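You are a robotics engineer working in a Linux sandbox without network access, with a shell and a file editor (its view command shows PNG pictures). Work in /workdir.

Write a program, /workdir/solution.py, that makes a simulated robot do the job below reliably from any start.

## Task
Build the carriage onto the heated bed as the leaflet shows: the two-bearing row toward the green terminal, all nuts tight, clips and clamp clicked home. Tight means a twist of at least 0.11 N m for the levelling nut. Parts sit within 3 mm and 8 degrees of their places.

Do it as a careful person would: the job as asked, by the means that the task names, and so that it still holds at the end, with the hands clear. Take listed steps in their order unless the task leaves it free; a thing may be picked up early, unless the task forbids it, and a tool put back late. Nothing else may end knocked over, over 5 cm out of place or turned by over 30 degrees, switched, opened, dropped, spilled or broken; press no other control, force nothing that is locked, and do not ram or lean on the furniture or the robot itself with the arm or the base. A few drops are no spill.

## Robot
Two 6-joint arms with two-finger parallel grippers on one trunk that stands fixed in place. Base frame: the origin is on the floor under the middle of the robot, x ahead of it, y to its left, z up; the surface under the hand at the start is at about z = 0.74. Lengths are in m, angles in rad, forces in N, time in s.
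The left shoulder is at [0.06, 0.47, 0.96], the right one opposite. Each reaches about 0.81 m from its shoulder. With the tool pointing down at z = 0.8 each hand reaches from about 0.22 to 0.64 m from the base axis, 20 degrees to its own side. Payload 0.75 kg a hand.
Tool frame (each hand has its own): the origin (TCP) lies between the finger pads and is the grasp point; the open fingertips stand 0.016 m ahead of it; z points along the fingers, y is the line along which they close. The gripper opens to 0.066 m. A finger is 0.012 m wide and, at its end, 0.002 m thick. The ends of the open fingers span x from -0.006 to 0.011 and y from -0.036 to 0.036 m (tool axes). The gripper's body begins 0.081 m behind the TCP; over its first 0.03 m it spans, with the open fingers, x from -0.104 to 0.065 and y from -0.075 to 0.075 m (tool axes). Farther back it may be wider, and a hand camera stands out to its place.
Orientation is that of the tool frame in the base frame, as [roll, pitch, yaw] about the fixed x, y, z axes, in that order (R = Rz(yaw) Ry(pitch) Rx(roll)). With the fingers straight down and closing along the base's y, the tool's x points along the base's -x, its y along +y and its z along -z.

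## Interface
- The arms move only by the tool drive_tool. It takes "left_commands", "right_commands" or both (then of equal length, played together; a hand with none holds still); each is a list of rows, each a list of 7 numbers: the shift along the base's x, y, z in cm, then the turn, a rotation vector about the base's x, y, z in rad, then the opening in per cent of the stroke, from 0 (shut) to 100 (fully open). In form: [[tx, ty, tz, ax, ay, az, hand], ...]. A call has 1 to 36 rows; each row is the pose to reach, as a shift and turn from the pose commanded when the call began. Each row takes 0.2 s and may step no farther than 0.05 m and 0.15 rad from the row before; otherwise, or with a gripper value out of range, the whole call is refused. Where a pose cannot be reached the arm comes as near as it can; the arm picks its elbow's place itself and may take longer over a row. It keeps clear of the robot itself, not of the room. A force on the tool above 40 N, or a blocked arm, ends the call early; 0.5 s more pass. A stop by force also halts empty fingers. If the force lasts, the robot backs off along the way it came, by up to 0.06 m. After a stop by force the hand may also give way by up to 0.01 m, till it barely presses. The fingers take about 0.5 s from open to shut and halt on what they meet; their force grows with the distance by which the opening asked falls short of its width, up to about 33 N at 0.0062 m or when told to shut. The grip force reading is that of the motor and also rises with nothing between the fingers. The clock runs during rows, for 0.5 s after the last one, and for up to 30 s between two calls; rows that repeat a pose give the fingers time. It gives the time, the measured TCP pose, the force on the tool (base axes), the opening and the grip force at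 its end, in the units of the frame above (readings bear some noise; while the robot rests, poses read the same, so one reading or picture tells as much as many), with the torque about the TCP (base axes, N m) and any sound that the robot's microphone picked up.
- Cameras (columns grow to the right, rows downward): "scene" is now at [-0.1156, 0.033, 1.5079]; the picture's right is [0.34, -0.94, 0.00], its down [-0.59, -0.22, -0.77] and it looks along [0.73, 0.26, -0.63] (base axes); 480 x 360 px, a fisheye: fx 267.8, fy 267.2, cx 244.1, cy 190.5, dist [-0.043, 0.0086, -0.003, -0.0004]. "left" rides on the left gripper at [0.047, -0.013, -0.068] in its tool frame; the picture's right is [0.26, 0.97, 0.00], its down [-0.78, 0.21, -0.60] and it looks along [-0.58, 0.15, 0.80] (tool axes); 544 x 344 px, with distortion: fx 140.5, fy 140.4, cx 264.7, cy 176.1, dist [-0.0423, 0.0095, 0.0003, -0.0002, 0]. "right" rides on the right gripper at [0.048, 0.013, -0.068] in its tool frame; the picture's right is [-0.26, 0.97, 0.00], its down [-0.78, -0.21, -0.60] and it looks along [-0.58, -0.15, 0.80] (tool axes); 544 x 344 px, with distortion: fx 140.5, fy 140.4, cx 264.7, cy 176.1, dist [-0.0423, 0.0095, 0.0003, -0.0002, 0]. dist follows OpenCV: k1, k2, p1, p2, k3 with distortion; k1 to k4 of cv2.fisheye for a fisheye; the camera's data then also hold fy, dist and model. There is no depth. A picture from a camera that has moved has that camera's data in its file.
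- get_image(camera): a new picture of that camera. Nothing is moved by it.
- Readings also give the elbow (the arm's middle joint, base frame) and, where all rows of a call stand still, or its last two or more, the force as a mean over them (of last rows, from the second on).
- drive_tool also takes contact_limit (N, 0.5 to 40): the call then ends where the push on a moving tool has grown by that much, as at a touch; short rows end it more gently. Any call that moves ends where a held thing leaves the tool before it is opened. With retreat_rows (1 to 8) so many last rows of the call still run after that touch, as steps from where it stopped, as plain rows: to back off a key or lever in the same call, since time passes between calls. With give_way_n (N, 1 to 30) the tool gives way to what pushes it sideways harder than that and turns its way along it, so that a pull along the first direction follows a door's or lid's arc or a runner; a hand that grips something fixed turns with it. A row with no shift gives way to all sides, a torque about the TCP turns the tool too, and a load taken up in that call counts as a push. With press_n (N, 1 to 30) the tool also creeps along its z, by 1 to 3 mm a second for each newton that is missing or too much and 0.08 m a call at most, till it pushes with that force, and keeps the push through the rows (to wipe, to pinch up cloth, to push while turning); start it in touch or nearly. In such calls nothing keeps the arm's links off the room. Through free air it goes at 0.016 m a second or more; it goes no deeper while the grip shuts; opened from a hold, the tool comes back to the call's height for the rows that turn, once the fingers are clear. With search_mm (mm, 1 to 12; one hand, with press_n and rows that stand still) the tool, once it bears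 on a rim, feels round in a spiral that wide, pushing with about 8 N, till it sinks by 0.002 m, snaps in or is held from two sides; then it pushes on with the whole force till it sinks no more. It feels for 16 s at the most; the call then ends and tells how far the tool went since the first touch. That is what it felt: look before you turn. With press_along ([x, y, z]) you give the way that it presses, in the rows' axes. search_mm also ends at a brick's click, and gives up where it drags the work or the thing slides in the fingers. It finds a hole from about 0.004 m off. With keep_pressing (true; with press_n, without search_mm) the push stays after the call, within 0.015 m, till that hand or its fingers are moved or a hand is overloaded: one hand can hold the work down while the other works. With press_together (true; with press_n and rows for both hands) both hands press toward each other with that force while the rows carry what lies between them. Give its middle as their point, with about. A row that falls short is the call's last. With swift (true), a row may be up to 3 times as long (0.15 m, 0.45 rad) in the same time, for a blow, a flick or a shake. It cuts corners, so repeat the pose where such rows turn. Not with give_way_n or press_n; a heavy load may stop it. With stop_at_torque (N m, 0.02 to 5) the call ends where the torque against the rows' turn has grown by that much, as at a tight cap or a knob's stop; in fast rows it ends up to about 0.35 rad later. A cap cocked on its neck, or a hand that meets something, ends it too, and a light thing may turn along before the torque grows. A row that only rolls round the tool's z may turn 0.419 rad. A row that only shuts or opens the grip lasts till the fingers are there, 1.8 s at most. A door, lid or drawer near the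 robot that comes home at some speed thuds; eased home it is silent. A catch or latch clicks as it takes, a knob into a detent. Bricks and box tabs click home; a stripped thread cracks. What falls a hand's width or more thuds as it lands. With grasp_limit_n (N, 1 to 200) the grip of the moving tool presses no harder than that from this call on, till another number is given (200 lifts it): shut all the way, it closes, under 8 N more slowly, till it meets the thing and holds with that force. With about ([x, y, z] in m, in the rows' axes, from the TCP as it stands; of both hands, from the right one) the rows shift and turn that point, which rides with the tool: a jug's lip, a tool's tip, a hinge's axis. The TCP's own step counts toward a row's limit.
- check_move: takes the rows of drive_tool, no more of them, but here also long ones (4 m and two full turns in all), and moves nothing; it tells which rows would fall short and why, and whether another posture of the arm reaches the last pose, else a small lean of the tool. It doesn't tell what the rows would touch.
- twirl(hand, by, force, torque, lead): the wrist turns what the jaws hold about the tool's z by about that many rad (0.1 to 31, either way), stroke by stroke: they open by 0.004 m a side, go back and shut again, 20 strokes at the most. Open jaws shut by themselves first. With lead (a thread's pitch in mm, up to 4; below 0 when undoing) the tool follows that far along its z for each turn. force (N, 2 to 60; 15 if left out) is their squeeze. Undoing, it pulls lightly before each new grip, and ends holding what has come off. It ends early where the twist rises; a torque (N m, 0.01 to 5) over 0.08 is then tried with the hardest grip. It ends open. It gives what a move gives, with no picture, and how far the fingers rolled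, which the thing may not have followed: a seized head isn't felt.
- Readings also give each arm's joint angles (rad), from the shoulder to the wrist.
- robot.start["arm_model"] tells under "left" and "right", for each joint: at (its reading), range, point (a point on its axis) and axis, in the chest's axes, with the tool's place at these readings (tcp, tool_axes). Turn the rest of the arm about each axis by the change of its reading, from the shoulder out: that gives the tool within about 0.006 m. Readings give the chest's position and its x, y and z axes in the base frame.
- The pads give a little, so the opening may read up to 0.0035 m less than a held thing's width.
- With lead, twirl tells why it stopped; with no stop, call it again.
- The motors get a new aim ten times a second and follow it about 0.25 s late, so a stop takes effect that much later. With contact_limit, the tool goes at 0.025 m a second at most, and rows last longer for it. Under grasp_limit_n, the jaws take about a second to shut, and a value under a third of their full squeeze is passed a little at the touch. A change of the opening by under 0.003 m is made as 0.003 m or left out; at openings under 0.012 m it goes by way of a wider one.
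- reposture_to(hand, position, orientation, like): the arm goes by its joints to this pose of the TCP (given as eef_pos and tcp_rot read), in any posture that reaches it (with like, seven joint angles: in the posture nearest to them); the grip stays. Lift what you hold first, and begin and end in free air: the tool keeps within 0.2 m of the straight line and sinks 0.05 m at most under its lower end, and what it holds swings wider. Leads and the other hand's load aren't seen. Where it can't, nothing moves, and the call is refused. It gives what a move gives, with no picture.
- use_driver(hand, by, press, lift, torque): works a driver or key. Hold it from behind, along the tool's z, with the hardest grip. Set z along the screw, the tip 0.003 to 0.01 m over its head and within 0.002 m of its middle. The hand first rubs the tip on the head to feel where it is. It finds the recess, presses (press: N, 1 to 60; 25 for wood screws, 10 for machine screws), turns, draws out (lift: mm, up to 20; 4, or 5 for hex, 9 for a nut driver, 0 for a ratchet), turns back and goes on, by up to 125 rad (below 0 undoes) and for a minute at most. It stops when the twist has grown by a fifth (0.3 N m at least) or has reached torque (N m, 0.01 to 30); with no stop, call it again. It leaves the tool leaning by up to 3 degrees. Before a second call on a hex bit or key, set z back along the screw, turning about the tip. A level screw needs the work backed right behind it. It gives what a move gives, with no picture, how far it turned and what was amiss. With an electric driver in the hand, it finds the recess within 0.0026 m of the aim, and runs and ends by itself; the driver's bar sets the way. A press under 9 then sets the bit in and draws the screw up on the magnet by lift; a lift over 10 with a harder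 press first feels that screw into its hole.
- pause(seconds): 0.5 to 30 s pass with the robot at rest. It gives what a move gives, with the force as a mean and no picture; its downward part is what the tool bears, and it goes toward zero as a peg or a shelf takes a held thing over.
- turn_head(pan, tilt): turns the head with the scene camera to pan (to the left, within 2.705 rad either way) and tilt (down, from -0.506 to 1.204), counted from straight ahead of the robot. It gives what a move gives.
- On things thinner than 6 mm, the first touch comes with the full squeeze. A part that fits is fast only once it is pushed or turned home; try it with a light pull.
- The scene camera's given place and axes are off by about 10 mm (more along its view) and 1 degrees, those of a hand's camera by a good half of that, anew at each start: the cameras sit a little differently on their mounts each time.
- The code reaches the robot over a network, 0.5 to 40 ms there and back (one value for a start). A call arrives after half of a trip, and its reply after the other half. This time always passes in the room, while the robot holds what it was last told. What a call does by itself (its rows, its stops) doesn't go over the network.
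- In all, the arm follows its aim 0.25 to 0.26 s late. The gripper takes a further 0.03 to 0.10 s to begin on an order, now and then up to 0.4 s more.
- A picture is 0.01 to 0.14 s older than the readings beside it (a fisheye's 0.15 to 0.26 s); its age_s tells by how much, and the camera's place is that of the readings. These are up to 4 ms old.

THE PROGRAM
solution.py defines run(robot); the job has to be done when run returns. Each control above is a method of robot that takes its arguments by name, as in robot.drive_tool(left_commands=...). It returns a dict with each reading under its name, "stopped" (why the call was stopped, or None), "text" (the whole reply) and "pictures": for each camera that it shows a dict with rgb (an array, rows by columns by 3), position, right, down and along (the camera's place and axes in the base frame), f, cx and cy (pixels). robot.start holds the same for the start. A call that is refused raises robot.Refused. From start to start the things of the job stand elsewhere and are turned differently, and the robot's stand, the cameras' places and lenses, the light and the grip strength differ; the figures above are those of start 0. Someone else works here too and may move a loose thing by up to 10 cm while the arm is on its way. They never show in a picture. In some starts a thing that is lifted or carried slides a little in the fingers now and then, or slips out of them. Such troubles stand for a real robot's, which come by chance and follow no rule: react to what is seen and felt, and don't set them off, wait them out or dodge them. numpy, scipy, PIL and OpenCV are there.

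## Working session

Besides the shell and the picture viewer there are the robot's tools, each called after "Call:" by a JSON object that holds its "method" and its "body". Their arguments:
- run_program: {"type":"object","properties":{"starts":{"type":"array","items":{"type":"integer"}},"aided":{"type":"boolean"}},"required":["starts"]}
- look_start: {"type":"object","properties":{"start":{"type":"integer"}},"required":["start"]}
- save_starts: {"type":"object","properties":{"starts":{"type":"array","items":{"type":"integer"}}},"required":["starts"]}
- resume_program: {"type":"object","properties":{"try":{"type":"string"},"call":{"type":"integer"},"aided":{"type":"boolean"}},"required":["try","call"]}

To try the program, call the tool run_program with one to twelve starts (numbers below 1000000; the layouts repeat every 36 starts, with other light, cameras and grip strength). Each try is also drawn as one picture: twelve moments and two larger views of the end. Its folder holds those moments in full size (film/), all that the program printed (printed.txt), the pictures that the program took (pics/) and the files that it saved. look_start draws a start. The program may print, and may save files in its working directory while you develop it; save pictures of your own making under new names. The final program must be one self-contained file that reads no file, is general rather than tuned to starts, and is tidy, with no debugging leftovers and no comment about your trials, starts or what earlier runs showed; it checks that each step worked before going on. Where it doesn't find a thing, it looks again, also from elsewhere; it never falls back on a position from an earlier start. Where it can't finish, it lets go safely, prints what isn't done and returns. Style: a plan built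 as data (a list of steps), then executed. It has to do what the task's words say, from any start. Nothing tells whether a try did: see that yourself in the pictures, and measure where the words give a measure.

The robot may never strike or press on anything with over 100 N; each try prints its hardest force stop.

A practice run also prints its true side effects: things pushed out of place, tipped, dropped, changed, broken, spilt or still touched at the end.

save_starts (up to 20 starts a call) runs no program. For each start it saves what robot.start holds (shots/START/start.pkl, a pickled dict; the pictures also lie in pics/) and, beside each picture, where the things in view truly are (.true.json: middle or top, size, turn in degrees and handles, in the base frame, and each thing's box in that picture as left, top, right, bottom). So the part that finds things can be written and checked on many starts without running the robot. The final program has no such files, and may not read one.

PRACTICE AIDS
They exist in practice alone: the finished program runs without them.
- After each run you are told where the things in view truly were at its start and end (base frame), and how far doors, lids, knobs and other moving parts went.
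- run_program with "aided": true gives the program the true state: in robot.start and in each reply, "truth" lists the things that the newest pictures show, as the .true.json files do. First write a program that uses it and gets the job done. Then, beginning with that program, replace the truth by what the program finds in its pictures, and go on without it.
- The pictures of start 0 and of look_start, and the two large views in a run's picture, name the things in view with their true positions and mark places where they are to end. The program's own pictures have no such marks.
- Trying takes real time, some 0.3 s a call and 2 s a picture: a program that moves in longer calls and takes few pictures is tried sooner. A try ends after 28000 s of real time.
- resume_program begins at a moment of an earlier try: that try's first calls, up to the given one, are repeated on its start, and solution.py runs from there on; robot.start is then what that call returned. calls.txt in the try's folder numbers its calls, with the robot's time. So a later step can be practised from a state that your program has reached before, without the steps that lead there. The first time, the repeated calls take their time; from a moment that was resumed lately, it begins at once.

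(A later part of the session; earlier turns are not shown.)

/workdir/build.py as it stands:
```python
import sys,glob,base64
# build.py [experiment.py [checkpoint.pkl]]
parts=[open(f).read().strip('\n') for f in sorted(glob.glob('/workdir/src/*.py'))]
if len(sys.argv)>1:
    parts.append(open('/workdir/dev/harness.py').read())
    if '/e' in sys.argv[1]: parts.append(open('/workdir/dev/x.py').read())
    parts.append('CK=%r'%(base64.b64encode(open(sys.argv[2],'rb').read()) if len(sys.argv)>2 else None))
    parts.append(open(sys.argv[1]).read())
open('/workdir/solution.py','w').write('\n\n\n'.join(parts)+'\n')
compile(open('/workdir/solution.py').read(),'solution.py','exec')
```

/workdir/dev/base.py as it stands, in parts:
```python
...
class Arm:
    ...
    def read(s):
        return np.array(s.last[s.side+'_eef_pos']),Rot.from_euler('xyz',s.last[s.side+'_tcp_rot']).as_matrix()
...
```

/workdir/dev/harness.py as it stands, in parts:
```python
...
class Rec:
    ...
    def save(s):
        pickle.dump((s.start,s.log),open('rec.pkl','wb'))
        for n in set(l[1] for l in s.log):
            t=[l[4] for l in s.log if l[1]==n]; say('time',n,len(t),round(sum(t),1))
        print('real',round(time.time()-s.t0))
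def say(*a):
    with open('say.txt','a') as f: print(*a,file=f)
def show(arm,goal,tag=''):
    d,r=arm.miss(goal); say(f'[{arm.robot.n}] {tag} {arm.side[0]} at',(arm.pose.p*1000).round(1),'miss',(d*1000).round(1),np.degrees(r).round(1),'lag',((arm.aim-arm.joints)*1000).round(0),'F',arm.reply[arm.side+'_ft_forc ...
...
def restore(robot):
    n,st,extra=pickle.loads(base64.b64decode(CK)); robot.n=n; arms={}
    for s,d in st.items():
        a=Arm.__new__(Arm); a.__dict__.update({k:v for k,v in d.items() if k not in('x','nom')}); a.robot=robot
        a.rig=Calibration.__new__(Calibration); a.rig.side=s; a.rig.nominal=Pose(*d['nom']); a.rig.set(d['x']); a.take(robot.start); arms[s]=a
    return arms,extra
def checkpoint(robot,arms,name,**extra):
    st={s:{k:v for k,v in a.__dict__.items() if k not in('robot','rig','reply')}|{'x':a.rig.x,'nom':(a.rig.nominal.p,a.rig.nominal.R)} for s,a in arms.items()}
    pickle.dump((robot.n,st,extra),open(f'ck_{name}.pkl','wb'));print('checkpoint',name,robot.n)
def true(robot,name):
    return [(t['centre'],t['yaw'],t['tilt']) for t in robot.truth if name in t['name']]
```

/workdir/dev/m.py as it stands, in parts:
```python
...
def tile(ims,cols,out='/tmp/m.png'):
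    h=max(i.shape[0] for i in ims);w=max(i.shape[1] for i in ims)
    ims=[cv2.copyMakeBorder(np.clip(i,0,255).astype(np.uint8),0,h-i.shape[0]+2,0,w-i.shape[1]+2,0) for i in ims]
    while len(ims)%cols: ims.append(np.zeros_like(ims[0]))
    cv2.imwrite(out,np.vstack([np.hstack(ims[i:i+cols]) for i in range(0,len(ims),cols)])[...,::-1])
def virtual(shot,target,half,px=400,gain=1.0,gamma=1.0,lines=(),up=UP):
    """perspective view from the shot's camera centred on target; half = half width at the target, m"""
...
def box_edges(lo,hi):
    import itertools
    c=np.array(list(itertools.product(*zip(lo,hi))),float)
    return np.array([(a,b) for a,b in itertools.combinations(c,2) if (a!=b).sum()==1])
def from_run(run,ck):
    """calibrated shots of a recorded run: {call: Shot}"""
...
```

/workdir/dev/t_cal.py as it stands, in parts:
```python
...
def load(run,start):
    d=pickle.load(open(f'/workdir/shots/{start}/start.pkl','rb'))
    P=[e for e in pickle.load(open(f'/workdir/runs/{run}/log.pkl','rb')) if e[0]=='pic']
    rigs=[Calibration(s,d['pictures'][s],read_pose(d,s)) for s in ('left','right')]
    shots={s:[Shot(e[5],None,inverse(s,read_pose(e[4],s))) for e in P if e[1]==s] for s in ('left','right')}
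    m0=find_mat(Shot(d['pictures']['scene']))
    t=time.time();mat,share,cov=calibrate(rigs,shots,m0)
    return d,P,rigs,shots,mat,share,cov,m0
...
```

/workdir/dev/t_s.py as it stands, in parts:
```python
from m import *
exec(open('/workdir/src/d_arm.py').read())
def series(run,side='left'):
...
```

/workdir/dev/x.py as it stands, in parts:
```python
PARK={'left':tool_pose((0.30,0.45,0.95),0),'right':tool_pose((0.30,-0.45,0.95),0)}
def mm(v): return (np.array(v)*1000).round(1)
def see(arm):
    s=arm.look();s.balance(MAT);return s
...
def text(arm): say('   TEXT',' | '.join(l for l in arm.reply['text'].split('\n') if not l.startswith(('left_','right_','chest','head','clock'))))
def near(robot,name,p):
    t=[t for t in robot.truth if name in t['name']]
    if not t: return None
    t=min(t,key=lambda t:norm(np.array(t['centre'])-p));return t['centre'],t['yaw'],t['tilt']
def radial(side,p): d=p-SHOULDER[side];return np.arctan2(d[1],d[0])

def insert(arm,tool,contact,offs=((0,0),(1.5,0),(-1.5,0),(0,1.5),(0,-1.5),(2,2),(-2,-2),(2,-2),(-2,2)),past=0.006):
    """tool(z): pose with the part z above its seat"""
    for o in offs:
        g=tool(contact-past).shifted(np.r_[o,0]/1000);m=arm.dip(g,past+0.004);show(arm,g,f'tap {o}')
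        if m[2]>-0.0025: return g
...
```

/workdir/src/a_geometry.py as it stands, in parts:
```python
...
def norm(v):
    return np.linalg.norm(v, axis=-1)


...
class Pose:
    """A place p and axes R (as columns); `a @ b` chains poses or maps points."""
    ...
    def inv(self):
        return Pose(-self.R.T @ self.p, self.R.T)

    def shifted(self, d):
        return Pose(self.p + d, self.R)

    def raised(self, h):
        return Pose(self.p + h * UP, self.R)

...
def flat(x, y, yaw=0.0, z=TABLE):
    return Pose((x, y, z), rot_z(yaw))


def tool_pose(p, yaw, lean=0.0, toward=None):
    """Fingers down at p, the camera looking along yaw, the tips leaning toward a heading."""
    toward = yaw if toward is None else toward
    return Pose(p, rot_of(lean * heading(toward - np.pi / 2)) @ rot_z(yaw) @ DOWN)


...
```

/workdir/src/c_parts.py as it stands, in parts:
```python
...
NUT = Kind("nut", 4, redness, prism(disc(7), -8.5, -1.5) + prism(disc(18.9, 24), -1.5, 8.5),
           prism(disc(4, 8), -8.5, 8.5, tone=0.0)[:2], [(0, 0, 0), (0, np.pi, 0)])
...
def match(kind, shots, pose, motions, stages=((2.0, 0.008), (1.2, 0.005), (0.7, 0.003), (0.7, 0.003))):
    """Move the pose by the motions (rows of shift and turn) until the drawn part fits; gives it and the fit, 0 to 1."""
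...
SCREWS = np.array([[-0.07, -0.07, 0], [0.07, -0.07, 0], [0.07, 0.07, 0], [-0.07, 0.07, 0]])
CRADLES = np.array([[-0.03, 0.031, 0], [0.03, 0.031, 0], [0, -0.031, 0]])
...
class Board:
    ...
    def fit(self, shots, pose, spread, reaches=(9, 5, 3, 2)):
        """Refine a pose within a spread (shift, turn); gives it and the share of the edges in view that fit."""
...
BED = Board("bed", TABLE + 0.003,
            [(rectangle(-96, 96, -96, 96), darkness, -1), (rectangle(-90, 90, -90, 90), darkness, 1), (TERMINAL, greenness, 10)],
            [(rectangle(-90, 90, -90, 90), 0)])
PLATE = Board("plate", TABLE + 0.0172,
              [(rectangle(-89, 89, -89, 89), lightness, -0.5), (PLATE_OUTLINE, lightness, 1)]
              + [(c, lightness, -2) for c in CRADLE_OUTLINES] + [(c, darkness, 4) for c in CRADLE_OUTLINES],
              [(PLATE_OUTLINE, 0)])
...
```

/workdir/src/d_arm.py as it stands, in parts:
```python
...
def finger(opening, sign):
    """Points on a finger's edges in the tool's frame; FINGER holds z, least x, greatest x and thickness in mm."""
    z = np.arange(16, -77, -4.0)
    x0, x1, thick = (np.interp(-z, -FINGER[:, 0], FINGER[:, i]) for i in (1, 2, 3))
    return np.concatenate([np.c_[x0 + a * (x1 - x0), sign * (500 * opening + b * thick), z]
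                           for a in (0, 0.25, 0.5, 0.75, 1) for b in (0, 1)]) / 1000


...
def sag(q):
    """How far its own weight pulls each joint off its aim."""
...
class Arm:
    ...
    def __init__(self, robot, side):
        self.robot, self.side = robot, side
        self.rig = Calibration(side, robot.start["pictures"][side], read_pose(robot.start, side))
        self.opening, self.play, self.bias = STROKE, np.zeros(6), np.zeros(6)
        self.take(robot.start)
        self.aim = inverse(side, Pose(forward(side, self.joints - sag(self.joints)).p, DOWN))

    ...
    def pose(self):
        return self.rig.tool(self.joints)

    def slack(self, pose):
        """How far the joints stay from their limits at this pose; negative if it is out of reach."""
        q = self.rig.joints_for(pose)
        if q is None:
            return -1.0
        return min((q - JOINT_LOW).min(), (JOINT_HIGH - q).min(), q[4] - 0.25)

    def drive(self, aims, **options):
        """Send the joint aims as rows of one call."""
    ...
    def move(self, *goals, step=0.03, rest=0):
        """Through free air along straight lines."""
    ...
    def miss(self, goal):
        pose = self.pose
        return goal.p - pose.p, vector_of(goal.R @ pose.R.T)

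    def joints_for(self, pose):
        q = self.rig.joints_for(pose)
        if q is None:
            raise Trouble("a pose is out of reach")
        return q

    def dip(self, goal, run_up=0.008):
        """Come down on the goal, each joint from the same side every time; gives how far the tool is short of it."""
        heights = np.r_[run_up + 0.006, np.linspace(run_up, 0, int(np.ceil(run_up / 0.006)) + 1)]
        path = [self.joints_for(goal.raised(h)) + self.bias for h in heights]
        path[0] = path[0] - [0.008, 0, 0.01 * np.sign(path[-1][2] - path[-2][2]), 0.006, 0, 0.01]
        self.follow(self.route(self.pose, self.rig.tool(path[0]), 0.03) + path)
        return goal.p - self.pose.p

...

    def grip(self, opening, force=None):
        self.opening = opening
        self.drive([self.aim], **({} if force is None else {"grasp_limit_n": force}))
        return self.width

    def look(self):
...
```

```bash
cd /workdir && cut -c1-600 runs/023_start7/say.txt
```

```text
[160] tap (0, 0) l at [425.8 109.2 802.6] miss [-0.2  1.1 -6.6] [0.2 0.3 0.2] lag [ 4. -1. -0.  0. -4. -1.] F [0.1, -0.1, 11.4] w 0.0385  
[161] tap (1, 0) l at [426.5 108.7 803. ] miss [ 0.1  1.6 -7. ] [0.1 0.2 0.1] lag [ 5. -2.  4.  1. -9.  1.] F [-1.7, 0.6, 10.8] w 0.0385  
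[162] tap (-1, 0) l at [425.8 109.5 802.2] miss [-1.2  0.8 -6.2] [ 0.1  0.3 -0.1] lag [ 3. -4.  4. -2. -7.  4.] F [0.1, 0.2, 9.3] w 0.0385  
[163] tap (0, 1) l at [425.5 110.5 796.4] miss [ 0.1  0.8 -0.4] [-0.  -0.1 -0. ] lag [  3. -15.   4.   3.  -2.   0.] F [0.7, -1.0, 2.6] w 0.0385  
[164] lower l at [425.5 110.8 794.5] miss [ 0.1  0.5 -1.5] [-0.  -0.1 -0.1] lag [  3. -13.   4.   3.  -4.   2.] F [1.6, -0.8, 4.9] w 0.0385  
   [-0.1  0.5 36. ] ([0.429, 0.111, 0.779], -36.0, 0)
[165] lower l at [425.5 110.8 794.4] miss [ 0.1  0.5 -4.4] [ 0.  -0.  -0.1] lag [ 3. -6.  2.  3. -7.  2.] F [-5.4, 4.2, 9.3] w 0.0385  
   [-0.1  0.5 35.9] ([0.429, 0.111, 0.779], -36.0, 0)
([0.429, 0.111, 0.779], -36.0, 0)
   TEXT fingers rolled: 2.618 | strokes: 4 | stopped: the twist at the wrist rose to the torque asked for
[167] twirl l at [424.7 109.5 779.6] miss [ 0.8  1.9 10.4] [ -0.3  -1.3 177.8] lag [   11.   -40.    11.   -13.     9. -3087.] F [-1.8, 1.9, 1.3] w 0.066 the twist at the wrist rose to the torque asked for 
285.3 [-0.7856  0.8011  1.2849  0.0257  1.0594  3.0554]
([0.429, 0.11, 0.778], 172.0, 0) [([0.494, 0.035, 0.76], -94.0, 0)]
   TEXT fingers rolled: 0.035 | strokes: 3 | stopped: the arm has no room for the strokes
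[169] twirl l at [431.3 107.6 767. ] miss [-5.8  3.7 23. ] [ -0.4  -0.9 175.9] lag [    4.   -80.    43.   -10.    21. -3064.] F [-3.6, 2.4, 5.7] w 0.0426 the arm has no room for the strokes 
356.7 [-0.7781  0.8413  1.2529  0.0227  1.0475  3.0322]
([0.428, 0.107, 0.778], 169.0, 0) [([0.493, 0.033, 0.76], -94.0, 0)]
   TEXT fingers rolled: 0.017 | strokes: 2
[171] twirl l at [432.5 104.5 765.2] miss [-7.   6.8 24.8] [ -1.   -1.2 146.9] lag [    9.   -95.    66.   -20.    10. -2547.] F [0.6, -0.4, 1.8] w 0.066  
418.0 [-0.7839  0.8564  1.2295  0.0323  1.0586  2.5147]
([0.427, 0.105, 0.778], 167.0, 0) [([0.493, 0.031, 0.76], -94.0, 0)]
time get_image 4 6.5
time twirl 3 255.2
time drive_tool 6 17.7
```

```bash
cd /workdir && cat > dev/e13.py <<'E'
def roll(arm,by,rate=0.4,**kw):
    n=int(np.ceil(abs(by)/rate));return arm.drive([arm.aim+np.eye(6)[5]*by*(k+1)/n for k in range(n)],**kw)
def tq(arm): return round(float(np.array(arm.reply[arm.side+'_ft_torque'])@arm.pose.R[:,2]),3)
def run(robot):
    global MAT
    robot=Rec(robot)
    try:
        arms,extra=restore(robot);MAT=flat(*extra['mat']);L,R=arms['left'],arms['right'];h=Pose(*extra['h']);bed=Pose(*extra['bed']);sc=bed@SCREWS[0]+[0,0.0012,0]
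        def tool(z,q5):
            g=tool_pose(sc+[0,0,z],radial('left',sc));q=L.joints_for(g);q[5]=q5;return L.rig.tool(q)
        z=0.0505
        for k in range(10):
            for j in range(3 if k==0 else 6):
                st=roll(L,0.95,0.32,grasp_limit_n=8,stop_at_torque=0.25);lag=(L.aim-L.joints)[5]
                say(f'  [{robot.n}] q5 {L.joints[5]:.3f} lag {lag*1000:.0f} tq',tq(L),mm(L.pose.p-sc),L.width,st or '',L.reply.get('sound',''))
                if st: text(L);break
            see(L);say('stroke',k,L.reply['clock'],near(robot,'nut',sc),true(robot,'bed'))
            if st: break
            L.grip(0.05);roll(L,-2.85-L.aim[5]);z=[t for t in robot.truth if 'nut' in t['name'] and norm(np.array(t['centre'])-sc)<0.05][0]['centre'][2]-0.743+0.015
            g=tool(z,-2.85);L.bias[5]=0;L.dip(g,0.004);show(L,g,'regrip');L.grip(0,8);show(L,g,'gripped')
        checkpoint(robot,arms,'tight',mat=extra['mat'],bed=(bed.p,bed.R))
    finally: robot.save()
E
python3 build.py dev/e13.py runs/023_start7/ck_on.pkl
```

```text
(no output)
```

Call:
{"method": "resume_program", "body": {"try": "023_start7", "call": 166, "aided": true}}

```text
start 7: the program ran to its end; ended at 323 s after 79 calls; force stops 0; side effects: hb thumb0 is still touched; picture: runs/024_start7/film.png
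truly, at the start (base frame, m): heated bed middle [0.495, 0.035, 0.76], turned -94.0 degrees; carriage plate middle [0.561, 0.244, 0.762], turned -98.0 degrees; silicone spacer middle [0.388, 0.313, 0.749], turned -128.0 degrees; silicone spacer middle [0.318, 0.138, 0.749], turned 21.0 degrees; silicone spacer middle [0.301, 0.31, 0.749], turned 38.0 degrees; silicone spacer middle [0.341, 0.082, 0.749], turned -81.0 degrees; linear bearing middle [0.386, -0.221, 0.752], turned 174.0 degrees; linear bearing middle [0.426, -0.225, 0.752], turned 174.0 degrees; linear bearing middle [0.466, -0.229, 0.752], turned 174.0 degrees; levelling nut middle [0.34, 0.013, 0.748], turned -51.0 degrees; levelling nut middle [0.725, -0.262, 0.748], turned -75.0 degrees; levelling nut middle [0.624, -0.155, 0.748], turned -1.0 degrees; levelling nut middle [0.53, -0.191, 0.748], turned -147.0 degrees; bearing clip middle [0.406, 0.269, 0.747], turned -79.0 degrees; bearing clip middle [0.378, -0.103, 0.747], turned -34.0 degrees; bearing clip middle [0.323, -0.066, 0.747], turned -104.0 degrees
truly, at the end (base frame, m): heated bed middle [0.495, 0.027, 0.76], turned -95.0 degrees; carriage plate middle [0.495, 0.027, 0.77], turned -95.0 degrees; silicone spacer middle [0.571, 0.091, 0.753], turned 44.0 degrees; silicone spacer middle [0.419, -0.036, 0.753], turned 85.0 degrees; silicone spacer middle [0.431, 0.104, 0.753], turned -74.0 degrees; linear bearing middle [0.386, -0.221, 0.752], turned 174.0 degrees; linear bearing middle [0.426, -0.225, 0.752], turned 174.0 degrees; linear bearing middle [0.466, -0.229, 0.752], turned 174.0 degrees; levelling nut middle [0.431, 0.103, 0.774], turned -136.0 degrees; levelling nut middle [0.725, -0.262, 0.748], turned -75.0 degrees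; levelling nut middle [0.624, -0.155, 0.748], turned -1.0 degrees; levelling nut middle [0.53, -0.191, 0.748], turned -147.0 degrees; bearing clip middle [0.378, -0.103, 0.747], turned -34.0 degrees; bearing clip middle [0.323, -0.066, 0.747], turned -104.0 degrees; belt clamp middle [0.358, 0.211, 0.746], turned 63.0 degrees; carriage rest middle [0.562, 0.243, 0.747], turned -98.0 degrees
checkpoint tight 245
real 206
```

```bash
cd /workdir && cut -c1-200 runs/024_start7/say.txt
```

```text
  [167] q5 0.917 lag 1 tq -0.1 [ 0.  -2.1 51.3] 0.039  
  [168] q5 1.862 lag 6 tq -0.13 [-0.7 -1.5 50.4] 0.0395  
  [169] q5 2.813 lag 6 tq -0.14 [-0.2 -0.6 49.5] 0.0387  
stroke 0 224.4 ([0.429, 0.111, 0.778], 158.0, 0) [([0.494, 0.036, 0.76], -94.0, 0)]
[173] regrip l at [424.5 111.6 793.7] miss [-0.1  0.8 -0.7] [-0.1  0.2  0.4] lag [  5. -13.   1.  -2.  -1.   2.] F [-0.3, -1.1, 0.9] w 0.0497  
[174] gripped l at [424.4 111.7 792.7] miss [0.  0.7 0.3] [-0.1  0.   0.4] lag [  4. -16.   3.  -0.  -2.   1.] F [0.6, -0.6, 3.0] w 0.0395  
  [175] q5 -1.898 lag 4 tq -0.11 [ 0.3 -0.7 49.6] 0.0395  
  [176] q5 -0.946 lag 2 tq -0.07 [ 0.4 -0.9 49.5] 0.0395  
  [177] q5 -0.001 lag 6 tq -0.06 [ 0.4 -1.1 49.3] 0.0395  
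  [178] q5 0.949 lag 6 tq -0.12 [ 0.1 -1.2 49.3] 0.0395  
  [179] q5 1.898 lag 7 tq -0.12 [-0.1 -0.6 49.2] 0.0395  
  [180] q5 2.848 lag 8 tq -0.12 [ 0.  -0.3 49.1] 0.0395  
stroke 1 238.7 ([0.429, 0.111, 0.778], -168.0, 0) [([0.494, 0.036, 0.76], -94.0, 0)]
[184] regrip l at [424.6 111.5 793.4] miss [-0.2  1.  -0.4] [0.2 0.3 0.6] lag [  4. -11.  -3.   1.   6.  -3.] F [0.4, -1.8, 2.3] w 0.0504  
[185] gripped l at [424.1 112.5 791.8] miss [ 0.3 -0.1  1.3] [-0.2  0.   0.6] lag [  4. -16.  -0.  -2.  -1.  -1.] F [-5.9, 5.5, 1.2] w 0.0395  
  [186] q5 -1.899 lag 5 tq -0.08 [ 0.5  0.4 48.6] 0.0395  
  [187] q5 -0.951 lag 7 tq -0.06 [ 0.9 -0.2 48.4] 0.0395  
  [188] q5 -0.001 lag 7 tq -0.06 [ 0.5 -0.8 48.2] 0.0395  
  [189] q5 0.953 lag 3 tq -0.129 [-0.4 -1.1 48.3] 0.0395  
  [190] q5 1.892 lag 13 tq -0.119 [-1.2 -0.6 48.2] 0.0395  
  [191] q5 2.847 lag 9 tq -0.129 [-1.2  0.7 48.1] 0.0395  
stroke 2 253.2 ([0.429, 0.112, 0.777], -134.0, 0) [([0.493, 0.037, 0.76], -94.0, 0)]
[195] regrip l at [424.8 111.7 793.2] miss [-0.4  0.7 -1.2] [0.1 0.2 0.3] lag [  3. -12.   0.  -0.   0.   2.] F [1.3, -1.8, 2.8] w 0.0504  
[196] gripped l at [424.7 111.7 792.2] miss [-0.3  0.8 -0.2] [0.1 0.2 0.3] lag [  4. -13.  -1.   0.   4.   2.] F [2.5, -2.8, 4.7] w 0.0395  
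  [197] q5 -1.900 lag 5 tq -0.1 [-0.6 -0.7 49.3] 0.0395  
  [198] q5 -0.953 lag 8 tq -0.13 [-0.9  0.  49. ] 0.0395  
  [199] q5 -0.000 lag 6 tq -0.11 [-0.4  0.9 48.6] 0.0395  
  [200] q5 0.950 lag 6 tq -0.1 [ 0.1  1.  48.8] 0.0395  
  [201] q5 1.899 lag 7 tq -0.04 [ 0.5  0.6 48.6] 0.0395  
  [202] q5 2.845 lag 11 tq -0.12 [ 0.5  0.1 48.7] 0.0395  
stroke 3 267.2 ([0.429, 0.112, 0.776], -100.0, 0) [([0.493, 0.037, 0.76], -94.0, 0)]
[206] regrip l at [425.4 110.8 791.8] miss [-1.   1.6 -0.8] [0.1 0.1 0.5] lag [  3. -17.   9.   2.  -5.  -2.] F [1.4, -2.0, 2.4] w 0.0504  
[207] gripped l at [425. 111. 791.] miss [-0.6  1.4  0. ] [0.1 0.1 0.5] lag [  3. -17.   6.   2.  -2.  -2.] F [-1.3, -0.8, 4.5] w 0.0387  
  [208] q5 -1.908 lag 14 tq -0.15 [-1.3 -1.6 47.2] 0.0385  
  [209] q5 -0.948 lag 3 tq -0.12 [-2.4  0.4 45.6] 0.0385  
  [210] q5 -0.003 lag 9 tq -0.15 [-1.2  2.2 45.3] 0.0382  
  [211] q5 0.954 lag 1 tq -0.101 [ 0.4  2.5 45.2] 0.0382  
  [212] q5 1.904 lag 1 tq -0.11 [ 0.7  2.  45.1] 0.0382  
  [213] q5 2.851 lag 4 tq -0.09 [ 0.3  1.1 44.9] 0.0382  
stroke 4 281.7 ([0.427, 0.114, 0.776], -61.0, 0) [([0.492, 0.039, 0.76], -94.0, 0)]
[217] regrip l at [424.6 110.4 791.8] miss [-0.2  2.  -0.8] [0.2 0.5 0.6] lag [  6. -11.  -2.  -2.   8.   1.] F [1.0, -1.9, 2.9] w 0.0502  
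[218] gripped l at [424.  112.1 789.9] miss [0.3 0.4 1.1] [-0.4  0.3  0.6] lag [  6. -16.   0.  -8.   0.   3.] F [-2.0, 3.4, 2.3] w 0.0382  
  [219] q5 -1.907 lag 13 tq -0.11 [-2.5 -0.3 46.7] 0.0382  
  [220] q5 -0.956 lag 12 tq -0.081 [-3.9  1.7 46.2] 0.0382  
  [221] q5 0.003 lag 2 tq -0.054 [-2.2  3.1 45.8] 0.0382  
  [222] q5 0.950 lag 6 tq -0.12 [-0.3  3.6 45.7] 0.0382  
  [223] q5 1.896 lag 10 tq -0.081 [ 1.2  2.7 45.7] 0.0382  
  [224] q5 2.844 lag 11 tq -0.159 [ 1.1  1.6 45.6] 0.0382  
stroke 5 295.5 ([0.428, 0.114, 0.775], -27.0, 0) [([0.492, 0.039, 0.76], -95.0, 0)]
[228] regrip l at [424.4 111.2 790.4] miss [-0.1  1.3 -0.3] [-0.2  0.2  0.4] lag [  6. -16.   5.  -4.  -4.   5.] F [0.4, -1.5, 2.9] w 0.0502  
[229] gripped l at [424.7 112.1 789.2] miss [-0.4  0.4  0.8] [-0.2  0.2  0.4] lag [  4. -17.   2.  -4.  -0.   4.] F [0.1, -0.7, 3.5] w 0.0385  
  [230] q5 -1.904 lag 9 tq -0.08 [-2.  -0.5 45.7] 0.0385  
  [231] q5 -0.948 lag 3 tq -0.121 [-3.5  1.6 44.6] 0.0387  
  [232] q5 -0.005 lag 10 tq -0.141 [-2.2  3.7 44.1] 0.0382  
  [233] q5 0.948 lag 8 tq -0.159 [-0.5  4.  43.8] 0.0382  
  [234] q5 1.899 lag 6 tq -0.109 [ 0.9  3.4 43.8] 0.0382  
  [235] q5 2.846 lag 10 tq -0.158 [ 1.   2.4 43.6] 0.0382  
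stroke 6 310.4 ([0.428, 0.115, 0.775], 4.0, 0) [([0.492, 0.039, 0.76], -95.0, 0)]
[239] regrip l at [424.  111.5 790.8] miss [ 0.4  0.9 -0.8] [-0.3 -0.   0.4] lag [  6. -15.   6.  -2.  -8.   3.] F [-0.9, 0.2, 1.2] w 0.0502  
[240] gripped l at [425.5 112.2 789.9] miss [-1.2  0.3  0.1] [-0.2  0.4  0.5] lag [  4. -15.   2.  -6.   1.   3.] F [2.7, -2.4, 4.2] w 0.0385  
  [241] q5 -1.905 lag 10 tq -0.15 [-2.6 -1.  45.9] 0.0385  
  [242] q5 -0.955 lag 10 tq -0.169 [-4.3  1.7 44.6] 0.0385  
  [243] q5 -0.000 lag 6 tq -0.262 [-0.4  5.3 43.4] 0.038  
  [244] q5 0.953 lag 0 tq 0.069 [ 5.4 12.2 43. ] 0.0231 stopped in row 3 (left hand): the held thing left the tool; the commanded pose is now the measured one 
   TEXT left joints allow a turn about the tool's z of: [2.094, -4.014] | stopped in row 3 (left hand): the held thing left the tool; the commanded pose is now the measured one
stroke 7 322.7 ([0.431, 0.103, 0.774], -136.0, 0) [([0.495, 0.027, 0.76], -95.0, 0)]
time get_image 8 6.8
time drive_tool 71 199.4
```

```bash
cd /workdir && python3 - <<'E'
import pickle
st,log=pickle.load(open('runs/024_start7/rec.pkl','rb'))
r=log[-2][3];print(r.keys(),r.get('pictures'));print([t for t in r['truth'] if 'nut' in t['name']][:1]);print({k for t in r['truth'] for k in t})
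for l in log[-8:]: print(l[0],l[1],l[3].get('clock'),round(l[4],1),l[3].get('left_grasp_force'))
s=open('src/d_arm.py').read()
s=s.replace('''    def grip(self, opening, force=None):
        self.opening = opening
        self.drive([self.aim], **({} if force is None else {"grasp_limit_n": force}))
        return self.width
''','''    def ease(self):
        """The aim at which the arm neither pushes nor pulls where it stands."""
        self.play = np.zeros(6)
        return self.joints - sag(self.joints)

    def grip(self, opening, force=200):
        self.drive_gently([self.ease()], opening, force)
        return self.width
''') if 0 else s
E
cat > dev/e13.py <<'E'
def rolls(arm,by,rate=0.4,base=None):
    n=int(np.ceil(abs(by)/rate));base=arm.aim if base is None else base
    return [base+np.eye(6)[5]*by*(k+1)/n for k in range(n)]
def tq(arm): return round(float(np.array(arm.reply[arm.side+'_ft_torque'])@arm.pose.R[:,2]),3)
def run(robot):
    global MAT
    robot=Rec(robot)
    try:
        arms,extra=restore(robot);MAT=flat(*extra['mat']);L,R=arms['left'],arms['right'];h=Pose(*extra['h']);bed=Pose(*extra['bed']);sc=bed@SCREWS[0]+[0,0.0012,0]
        def tool(p,q5):
            g=tool_pose((*p[:2],0.7845),radial('left',sc));q=L.joints_for(g);q[5]=q5;return L.rig.tool(q)
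        nut=Pose((L.pose@h).p);total=0
        def rep(tag,st): say(f'  [{robot.n}] {tag} t {L.reply["clock"]} q5 {L.joints[5]:.3f} lag {(L.aim-L.joints)[5]*1000:.0f} tq',tq(L),mm(L.pose.p-nut.p),L.width,near(robot,'nut',sc),true(robot,'bed')[0][:2],st or '',L.reply.get('sound',''))
        for k in range(7):
            by=2.85-L.aim[5];st=L.drive(rolls(L,by),grasp_limit_n=12,stop_at_torque=0.15);rep('roll',st);total+=by;nut=nut.raised(-by*0.0007/2/np.pi)
            if st: text(L);break
            L.grip(0.05);L.drive(rolls(L,-2.85-L.aim[5]))
            s=see(L);n2,f=match(NUT,[s],nut,np.eye(6)[:3]);nut,f=match(NUT,[s],nut,np.eye(6)[:2]);say('nut',mm(nut.p),mm(n2.p),round(f,2))
            g=tool(nut.p,-2.85)
            if norm(L.miss(g)[0][:2])>0.001 or abs(L.miss(g)[0][2])>0.0015: L.bias[5]=0;L.dip(g,0.006)
            show(L,g,'regrip');L.play=np.zeros(6);L.drive([L.joints-sag(L.joints)]);L.grip(0,12);show(L,g,'gripped')
        checkpoint(robot,arms,'near',mat=extra['mat'],bed=(bed.p,bed.R),nut=nut.p)
        for k in range(12):
            st=L.drive(rolls(L,0.3,0.1));rep('fine',st)
            if st: break
    finally: robot.save()
E
python3 build.py dev/e13.py runs/023_start7/ck_on.pkl
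```

```text
dict_keys(['stopped', 'text', 'clock', 'left_eef_pos', 'left_tcp_rot', 'left_ft_force', 'left_ft_torque', 'left_width', 'left_grasp_force', 'left_joint angles', 'left_elbow', 'right_eef_pos', 'right_tcp_rot', 'right_ft_force', 'right_ft_torque', 'right_width', 'right_grasp_force', 'right_joint angles', 'right_elbow', "left joints allow a turn about the tool's z of", 'chest position', 'chest axes', 'head pan, tilt', 'stopped in row 3 (left hand)', 'truth', 'pictures']) {}
[{'name': 'levelling nut', 'centre': [0.431, 0.103, 0.774], 'size': [0.039, 0.039, 0.017], 'yaw': -136.0, 'tilt': 0, 'foot_top_z': [0.766, 0.783]}]
{'size', 'tilt', 'yaw', 'centre', 'name', 'foot_top_z'}
238 drive_tool 314.9 2.2 0.1
239 drive_tool 316.2 0.8 0.1
240 drive_tool 317.7 1.9 7.5
241 drive_tool 318.9 2.4 8.7
242 drive_tool 320.0 2.4 8.4
243 drive_tool 321.1 2.2 6.3
244 drive_tool 322.7 2.7 1.5
245 get_image None 0.8 None
```

Call:
{"method": "resume_program", "body": {"try": "023_start7", "call": 166, "aided": true}}

```text
start 7: the program ran to its end; ended at 326 s after 61 calls; force stops 0; side effects: hb thumb0 is still touched; picture: runs/025_start7/film.png
truly, at the start (base frame, m): heated bed middle [0.495, 0.035, 0.76], turned -94.0 degrees; carriage plate middle [0.561, 0.244, 0.762], turned -98.0 degrees; silicone spacer middle [0.388, 0.313, 0.749], turned -128.0 degrees; silicone spacer middle [0.318, 0.138, 0.749], turned 21.0 degrees; silicone spacer middle [0.301, 0.31, 0.749], turned 38.0 degrees; silicone spacer middle [0.341, 0.082, 0.749], turned -81.0 degrees; linear bearing middle [0.386, -0.221, 0.752], turned 174.0 degrees; linear bearing middle [0.426, -0.225, 0.752], turned 174.0 degrees; linear bearing middle [0.466, -0.229,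 0.752], turned 174.0 degrees; levelling nut middle [0.34, 0.013, 0.748], turned -51.0 degrees; levelling nut middle [0.725, -0.262, 0.748], turned -75.0 degrees; levelling nut middle [0.624, -0.155, 0.748], turned -1.0 degrees; levelling nut middle [0.53, -0.191, 0.748], turned -147.0 degrees; bearing clip middle [0.406, 0.269, 0.747], turned -79.0 degrees; bearing clip middle [0.378, -0.103, 0.747], turned -34.0 degrees; bearing clip middle [0.323, -0.066, 0.747], turned -104.0 degrees
truly, at the end (base frame, m): heated bed middle [0.494, 0.038, 0.76], turned -95.0 degrees; carriage plate middle [0.494, 0.037, 0.77], turned -95.0 degrees; silicone spacer middle [0.417, -0.025, 0.753], turned 84.0 degrees; silicone spacer middle [0.43, 0.114, 0.753], turned -74.0 degrees; linear bearing middle [0.386, -0.221, 0.752], turned 174.0 degrees; linear bearing middle [0.426, -0.225, 0.752], turned 174.0 degrees; levelling nut middle [0.43, 0.114, 0.774], turned -79.0 degrees; levelling nut middle [0.725, -0.262, 0.748], turned -75.0 degrees; levelling nut middle [0.624, -0.155, 0.748], turned -1.0 degrees; levelling nut middle [0.53, -0.191, 0.748], turned -147.0 degrees; bearing clip middle [0.406, 0.269, 0.747], turned -79.0 degrees; bearing clip middle [0.378, -0.103, 0.747], turned -34.0 degrees; bearing clip middle [0.323, -0.066, 0.747], turned -104.0 degrees; belt clamp middle [0.358, 0.211, 0.746], turned 63.0 degrees; carriage rest middle [0.562, 0.243, 0.747], turned -98.0 degrees; green terminal block middle [0.355, -0.385, 0.75], turned -82.0 degrees
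checkpoint near 215
real 204
```

```bash
cd /workdir && cut -c1-200 runs/025_start7/say.txt
```

```text
  [167] roll t 222.8 q5 2.843 lag 7 tq -0.091 [-0.8 -0.4 14.7] 0.0387 ([0.429, 0.111, 0.778], 158.0, 0) ([0.494, 0.036, 0.76], -94.0)  
nut [425.1 111.3 778.6] [424.9 111.5 778.3] 0.99
[171] regrip l at [425.7 110.2 785.4] miss [-0.7  1.1 -0.9] [-0.1 -0.   0.4] lag [  3. -17.   9.   1.  -8.  -1.] F [-0.1, -0.4, 2.6] w 0.0499  
[173] gripped l at [425.9 109.3 785.2] miss [-0.9  2.  -0.7] [0.  0.2 0.8] lag [  2. -26.  -9.  -2.   4.  -4.] F [1.9, -2.4, 0.7] w 0.0385  
  [174] roll t 237.6 q5 2.846 lag 4 tq -0.08 [ 2.6 -0.5  6.4] 0.0387 ([0.43, 0.112, 0.778], -168.0, 0) ([0.494, 0.037, 0.76], -94.0)  
nut [425.6 111.6 778. ] [425.6 111.7 777.9] 0.99
[178] regrip l at [426.5 110.2 785.7] miss [-0.9  1.4 -1.2] [0.  0.2 0.4] lag [  4. -15.   7.  -0.  -4.   1.] F [0.7, -2.4, 3.3] w 0.0497  
[180] gripped l at [427.1 109.  786.7] miss [-1.5  2.6 -2.2] [0.  0.4 0.6] lag [  2. -27.  -3.  -3.  -3.   0.] F [-1.9, 0.6, 1.4] w 0.0385  
  [181] roll t 252.7 q5 2.846 lag 4 tq -0.151 [ 3.3 -0.9  7.9] 0.0382 ([0.429, 0.113, 0.777], -132.0, 0) ([0.494, 0.037, 0.76], -95.0)  
nut [425.4 112.4 777.3] [425.6 112.1 777.7] 0.99
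[185] regrip l at [425.3 111.2 786. ] miss [ 0.   1.2 -1.5] [0.  0.2 0.7] lag [  5. -11.   0.  -1.  -0.  -2.] F [0.9, -1.1, 2.9] w 0.0502  
[187] gripped l at [425.7 111.2 785.6] miss [-0.4  1.2 -1.1] [0.  0.4 0.8] lag [  0. -27.  -9.  -2.   1.  -2.] F [1.1, -0.7, 0.5] w 0.039  
  [188] roll t 267.2 q5 2.845 lag 5 tq -0.11 [2.2 0.1 9. ] 0.039 ([0.43, 0.113, 0.778], 18.0, 0) ([0.494, 0.038, 0.761], -95.0)  
nut [426.  113.9 776.7] [425.9 114.  776.6] 0.99
[192] regrip l at [426.4 112.3 786.1] miss [-0.5  1.6 -1.6] [-0.1  0.3  0.3] lag [  6. -14.   5.  -3.  -3.   5.] F [0.3, -0.9, 2.2] w 0.0499  
[194] gripped l at [426.6 111.6 786.3] miss [-0.7  2.3 -1.8] [0.  0.4 0.5] lag [  1. -26.  -7.  -1.  -0.  -3.] F [2.6, -3.5, 0.8] w 0.0387  
  [195] roll t 280.2 q5 2.844 lag 6 tq -0.14 [ 2.4 -0.8  9.8] 0.0385 ([0.43, 0.114, 0.776], 55.0, 0) ([0.494, 0.038, 0.76], -95.0)  
nut [426.5 114.2 776.1] [426.3 114.4 775.8] 0.99
[199] regrip l at [426.1 112.5 785.3] miss [ 0.3  1.6 -0.8] [-0.1  0.3  0.6] lag [  7. -13.   2.  -3.   0.   1.] F [1.3, -2.0, 2.1] w 0.0504  
[201] gripped l at [426.8 112.5 785.2] miss [-0.4  1.6 -0.7] [-0.   0.5  0.7] lag [ -0. -26.  -9.  -3.   2.   1.] F [3.5, -3.1, -0.2] w 0.0382  
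  [202] roll t 291.8 q5 2.843 lag 7 tq -0.141 [ 0.7 -1.5  9.4] 0.0382 ([0.43, 0.113, 0.776], 90.0, 0) ([0.493, 0.038, 0.76], -95.0)  
nut [425.1 114.  775.4] [425.2 113.9 775.6] 0.99
[206] regrip l at [425.4 112.4 785.9] miss [-0.3  1.5 -1.4] [-0.   0.1  0.3] lag [  5. -14.   6.  -1.  -5.   5.] F [1.6, -1.8, 2.9] w 0.0502  
[208] gripped l at [426.1 112.1 785.6] miss [-1.   1.9 -1.1] [0.  0.4 0.7] lag [  0. -27.  -8.  -3.   3.  -5.] F [-2.7, 3.2, 0.5] w 0.0382  
  [209] roll t 304.9 q5 2.843 lag 7 tq -0.1 [ 1.8 -0.1 10.2] 0.0382 ([0.429, 0.114, 0.775], 124.0, 0) ([0.493, 0.038, 0.76], -95.0)  
nut [425.2 114.8 774.8] [425.3 114.7 775. ] 0.99
[213] regrip l at [425.  114.  784.8] miss [ 0.2  0.7 -0.3] [-0.1 -0.   0.2] lag [  4. -15.   3.   1.  -4.   4.] F [-0.3, -1.4, 1.7] w 0.0502  
[215] gripped l at [425.9 113.7 784.6] miss [-0.7  1.  -0.1] [-0.   0.2  0.4] lag [ -0. -27.  -8.  -3.   2.  -3.] F [0.7, 0.8, -0.6] w 0.0385  
  [216] fine t 314.1 q5 -2.558 lag 10 tq -0.121 [ 0.3 -1.2  9.9] 0.0385 ([0.43, 0.115, 0.775], 107.0, 0) ([0.493, 0.038, 0.76], -95.0)  
  [217] fine t 315.2 q5 -2.255 lag 7 tq -0.121 [-0.1 -1.3  9.9] 0.0385 ([0.43, 0.115, 0.775], 90.0, 0) ([0.493, 0.038, 0.76], -95.0)  
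  [218] fine t 316.3 q5 -1.955 lag 6 tq -0.1 [-0.5 -1.2  9.7] 0.0385 ([0.43, 0.115, 0.775], 73.0, 0) ([0.493, 0.038, 0.76], -95.0)  
  [219] fine t 317.4 q5 -1.654 lag 6 tq -0.15 [-0.9 -1.1  9.7] 0.0385 ([0.43, 0.114, 0.775], 56.0, 0) ([0.493, 0.038, 0.76], -95.0)  
  [220] fine t 318.5 q5 -1.350 lag 2 tq -0.11 [-1.  -0.9  9.7] 0.0385 ([0.43, 0.114, 0.775], 38.0, 0) ([0.493, 0.038, 0.76], -95.0)  
  [221] fine t 319.7 q5 -1.049 lag 1 tq -0.08 [-1.1 -0.9  9.7] 0.0385 ([0.43, 0.114, 0.775], 21.0, 0) ([0.493, 0.038, 0.76], -95.0)  
  [222] fine t 320.8 q5 -0.746 lag -2 tq -0.12 [-1.1 -0.5  9.7] 0.0385 ([0.43, 0.114, 0.775], 4.0, 0) ([0.493, 0.038, 0.76], -95.0)  
  [223] fine t 321.9 q5 -0.447 lag -1 tq -0.13 [-0.9  0.2  9.6] 0.0385 ([0.43, 0.114, 0.774], -13.0, 0) ([0.493, 0.038, 0.76], -95.0)  
  [224] fine t 323.0 q5 -0.147 lag -2 tq -0.16 [-0.7  0.5  9.6] 0.0385 ([0.43, 0.114, 0.774], -31.0, 0) ([0.493, 0.038, 0.76], -95.0)  
  [225] fine t 324.1 q5 0.146 lag 5 tq -0.171 [-0.7  0.7  9.7] 0.0385 ([0.43, 0.114, 0.774], -47.0, 0) ([0.493, 0.038, 0.76], -95.0)  
  [226] fine t 325.2 q5 0.448 lag 4 tq -0.28 [-0.3  1.   9.7] 0.0385 ([0.43, 0.114, 0.774], -65.0, 0) ([0.493, 0.038, 0.76], -95.0)  
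  [227] fine t 326.4 q5 0.746 lag 5 tq -0.37 [0.3 1.2 9.7] 0.0387 ([0.43, 0.114, 0.774], -79.0, 0) ([0.494, 0.038, 0.76], -95.0)  
time get_image 7 6.5
time drive_tool 54 196.8
```

```bash
cd /workdir && cat > dev/e14.py <<'E'
def run(robot):
    global MAT
    robot=Rec(robot)
    try:
        arms,extra=restore(robot);MAT=flat(*extra['mat']);L,R=arms['left'],arms['right'];bed=flat(0.489,0.0385,np.radians(-95),BED.top)
        L.aim=L.aim+np.eye(6)[5]*3.6
        L.grip(0.066,200);L.move(L.pose.raised(0.06));P=bed.raised(0.022)
        def cam(arm,target,dist,yaw,lean,aside=0.0):
            g=tool_pose((0,0,0),yaw,lean);c=g@arm.rig.mount.p;d=g.R@(np.array([-0.35+aside,0,0.94]));g=g.shifted(target-dist*d-c)
            low=min((g@finger(0.066,s))[:,2].min() for s in(-1,1));return g.raised(max(0,0.785-low))
        c=P@CRADLES[2]
        for tgt,yaw,lean in [(c,0,0.5),(c,0,0.8),(c,-1.66,0.5),(c,-1.66,0.8),(c,-0.8,0.6),(P.p,-0.8,0.8),(P.p,-0.1,0.8),(P@CRADLES[0],-1.66,0.3)]:
            g=cam(L,tgt,0.09,yaw,lean);say(L.slack(g))
            if L.slack(g)>0: L.move(g.raised(0.02),g,rest=1);see(L)
        L.move(g.raised(0.05),PARK['left'])
        c=np.array([0.422,-0.224,0.752])
        for yaw,lean in [(0,0.6),(1.47,0.6),(1.47,0.0),(0.7,0.4)]:
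            g=cam(R,c,0.09,yaw,lean);say(R.slack(g))
            if R.slack(g)>0: R.move(g.raised(0.02),g,rest=1);see(R)
        R.move(g.raised(0.05))
        checkpoint(robot,arms,'b',mat=extra['mat'],bed=(bed.p,bed.R))
    finally: robot.save()
E
python3 build.py dev/e14.py runs/025_start7/ck_near.pkl
```

```text
(no output)
```

Call:
{"method": "resume_program", "body": {"try": "025_start7", "call": 227, "aided": true}}

```text
start 7: the program crashed; ended at 345 s after 14 calls; force stops 0; side effects: none; picture: runs/026_start7/film.png
truly, at the start (base frame, m): heated bed middle [0.495, 0.035, 0.76], turned -94.0 degrees; carriage plate middle [0.561, 0.244, 0.762], turned -98.0 degrees; silicone spacer middle [0.388, 0.313, 0.749], turned -128.0 degrees; silicone spacer middle [0.318, 0.138, 0.749], turned 21.0 degrees; silicone spacer middle [0.301, 0.31, 0.749], turned 38.0 degrees; silicone spacer middle [0.341, 0.082, 0.749], turned -81.0 degrees; linear bearing middle [0.386, -0.221, 0.752], turned 174.0 degrees; linear bearing middle [0.426, -0.225, 0.752], turned 174.0 degrees; linear bearing middle [0.466, -0.229, 0.752], turned 174.0 degrees; levelling nut middle [0.34, 0.013, 0.748], turned -51.0 degrees; levelling nut middle [0.725, -0.262, 0.748], turned -75.0 degrees; levelling nut middle [0.624, -0.155, 0.748], turned -1.0 degrees; levelling nut middle [0.53, -0.191, 0.748], turned -147.0 degrees; bearing clip middle [0.406, 0.269, 0.747], turned -79.0 degrees; bearing clip middle [0.378, -0.103, 0.747], turned -34.0 degrees; bearing clip middle [0.323, -0.066, 0.747], turned -104.0 degrees
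truly, at the end (base frame, m): heated bed middle [0.494, 0.038, 0.76], turned -95.0 degrees; carriage plate middle [0.494, 0.037, 0.77], turned -95.0 degrees; silicone spacer middle [0.417, -0.025, 0.753], turned 84.0 degrees; silicone spacer middle [0.43, 0.114, 0.753], turned -74.0 degrees; linear bearing middle [0.386, -0.221, 0.752], turned 174.0 degrees; linear bearing middle [0.426, -0.225, 0.752], turned 174.0 degrees; levelling nut middle [0.43, 0.114, 0.774], turned -79.0 degrees; levelling nut middle [0.725, -0.262, 0.748], turned -75.0 degrees; levelling nut middle [0.624, -0.155, 0.748], turned -1.0 degrees; levelling nut middle [0.53, -0.191, 0.748], turned -147.0 degrees; bearing clip middle [0.378, -0.103, 0.747], turned -34.0 degrees; bearing clip middle [0.323, -0.066, 0.747], turned -104.0 degrees; belt clamp middle [0.358, 0.211, 0.746], turned 63.0 degrees; carriage rest middle [0.562, 0.243, 0.747], turned -98.0 degrees; green terminal block middle [0.355, -0.385, 0.75], turned -82.0 degrees; fan bracket middle [0.355, -0.545, 0.745], turned -87.0 degrees
real 27
Traceback (most recent call last):
  File "solution.py", line 983, in run
    L.move(g.raised(0.05),PARK['left'])
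    ~~~~~~^^^^^^^^^^^^^^^^^^^^^^^^^^^^^
  File "solution.py", line 841, in move
    path, start = path + self.route(start, goal, step), goal
                         ~~~~~~~~~~^^^^^^^^^^^^^^^^^^^
  File "solution.py", line 807, in route
    raise Trouble("a pose is out of reach")
<run_path>.Trouble: a pose is out of reach
```

```bash
cd /workdir && cat runs/026_start7/say.txt | head -12; python3 - <<'E'
import sys;sys.path.insert(0,'/workdir/dev')
from m import *
S,rigs,mat,log=from_run('026_start7','/workdir/runs/025_start7/ck_near.pkl')
P=flat(0.489,0.0385,np.radians(-95),0.765)
P,f=PLATE.fit(list(S.values()),P,[0.003,0.003,0.003,0.005,0.005,0.02]);print(P.p,np.degrees(P.yaw),f)
pickle.dump((P.p,P.R),open('/tmp/P.pkl','wb'))
ims=[]
for n,s in S.items():
    Q,f=PLATE.fit([s],P,[0.002,0.002,0.0001,0.0001,0.0001,0.01],(3,2));print(n,(Q.p-P.p)*1000,f,(P.inv()@s.pose.p)*1000)
    ims.append(virtual(s,Q@(CRADLES[2]+[0,0,0.005]),0.036,420,2.2,0.7))
tile(ims,3)
E
```

```text
0.4038721121970714
0.42123538991991283
0.29042526220307774
0.3232306506317214
0.09400868973251014
-0.17832334491359272
0.3877305724485288
-1.0
time drive_tool 8 19.4
time get_image 6 7.6
[0.4895 0.0378 0.7654] -95.47237362941384 0.803030303030303
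219 [-0.1106  0.0912  0.0276] 0.8372093023255814 [  6.0067 -98.0484  80.7135]
221 [-0.1312  0.434  -0.003 ] 0.7966101694915254 [  10.2243 -110.7879   55.7918]
223 [ 0.0387  0.1241 -0.0217] 0.8 [-69.6283 -32.7697  78.5654]
225 [ 0.1006 -0.2122 -0.0242] 0.8048780487804879 [-81.9953 -27.5026  57.3242]
227 [-0.0394 -0.185   0.0176] 0.9056603773584906 [-48.9024 -86.6127  71.0751]
229 [-0.1322  0.1343  0.1155] 0.7209302325581395 [ -1.7014 -82.4805  52.8629]
```

View /tmp/m.png

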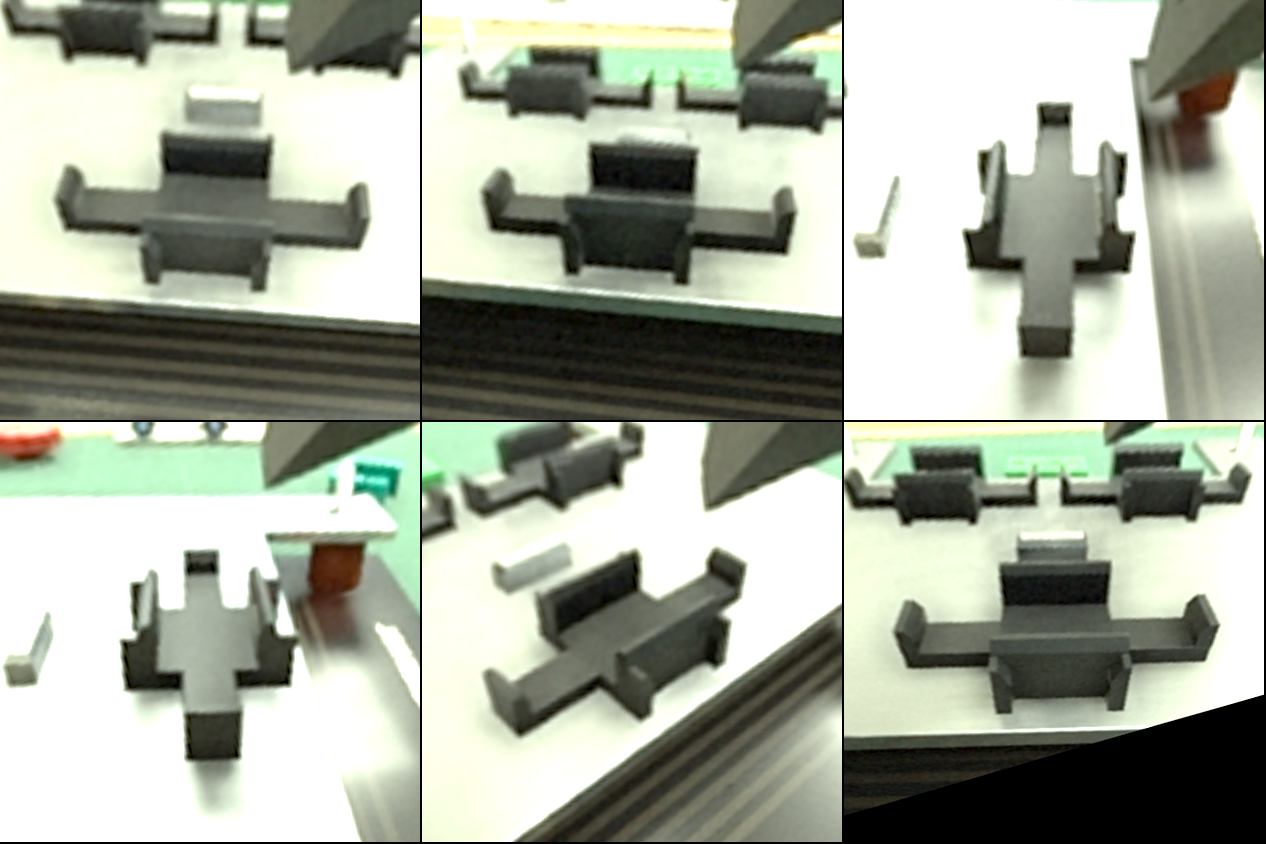

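```bash
cd /workdir && python3 - <<'E'
import sys;sys.path.insert(0,'/workdir/dev')
from m import *
S,rigs,mat,log=from_run('026_start7','/workdir/runs/025_start7/ck_near.pkl')
P=Pose(*pickle.load(open('/tmp/P.pkl','rb')))
ims=[]
for n,s in S.items():
    if n not in(221,225,227,229): continue
    Q,f=PLATE.fit([s],P,[0.002,0.002,0.0001,0.0001,0.0001,0.01],(3,2))
    C=Q@Pose(CRADLES[2])
    B=[((-10,-10.5,0),(10,-8,13)),((23.3,-4,0),(26,4,9)),((-26,-4,0),(-23.3,4,9)),((-26,-4,0),(26,4,3)),((7.7,-14,0),(10,-10.5,9)),((-10,10.5,0),(-7.7,14,9))]
    lines=[(C@(box_edges(*b)/1000),(255,0,0)) for b in B]+[(Q@(box_edges((-7,-2,0),(7,2,6))/1000),(0,0,255))]
    ims.append(virtual(s,Q@(CRADLES[2]+[0,0.006,0.005]),0.034,640,2.2,0.7,lines))
tile(ims,2)
E
```

```text
(no output)
```

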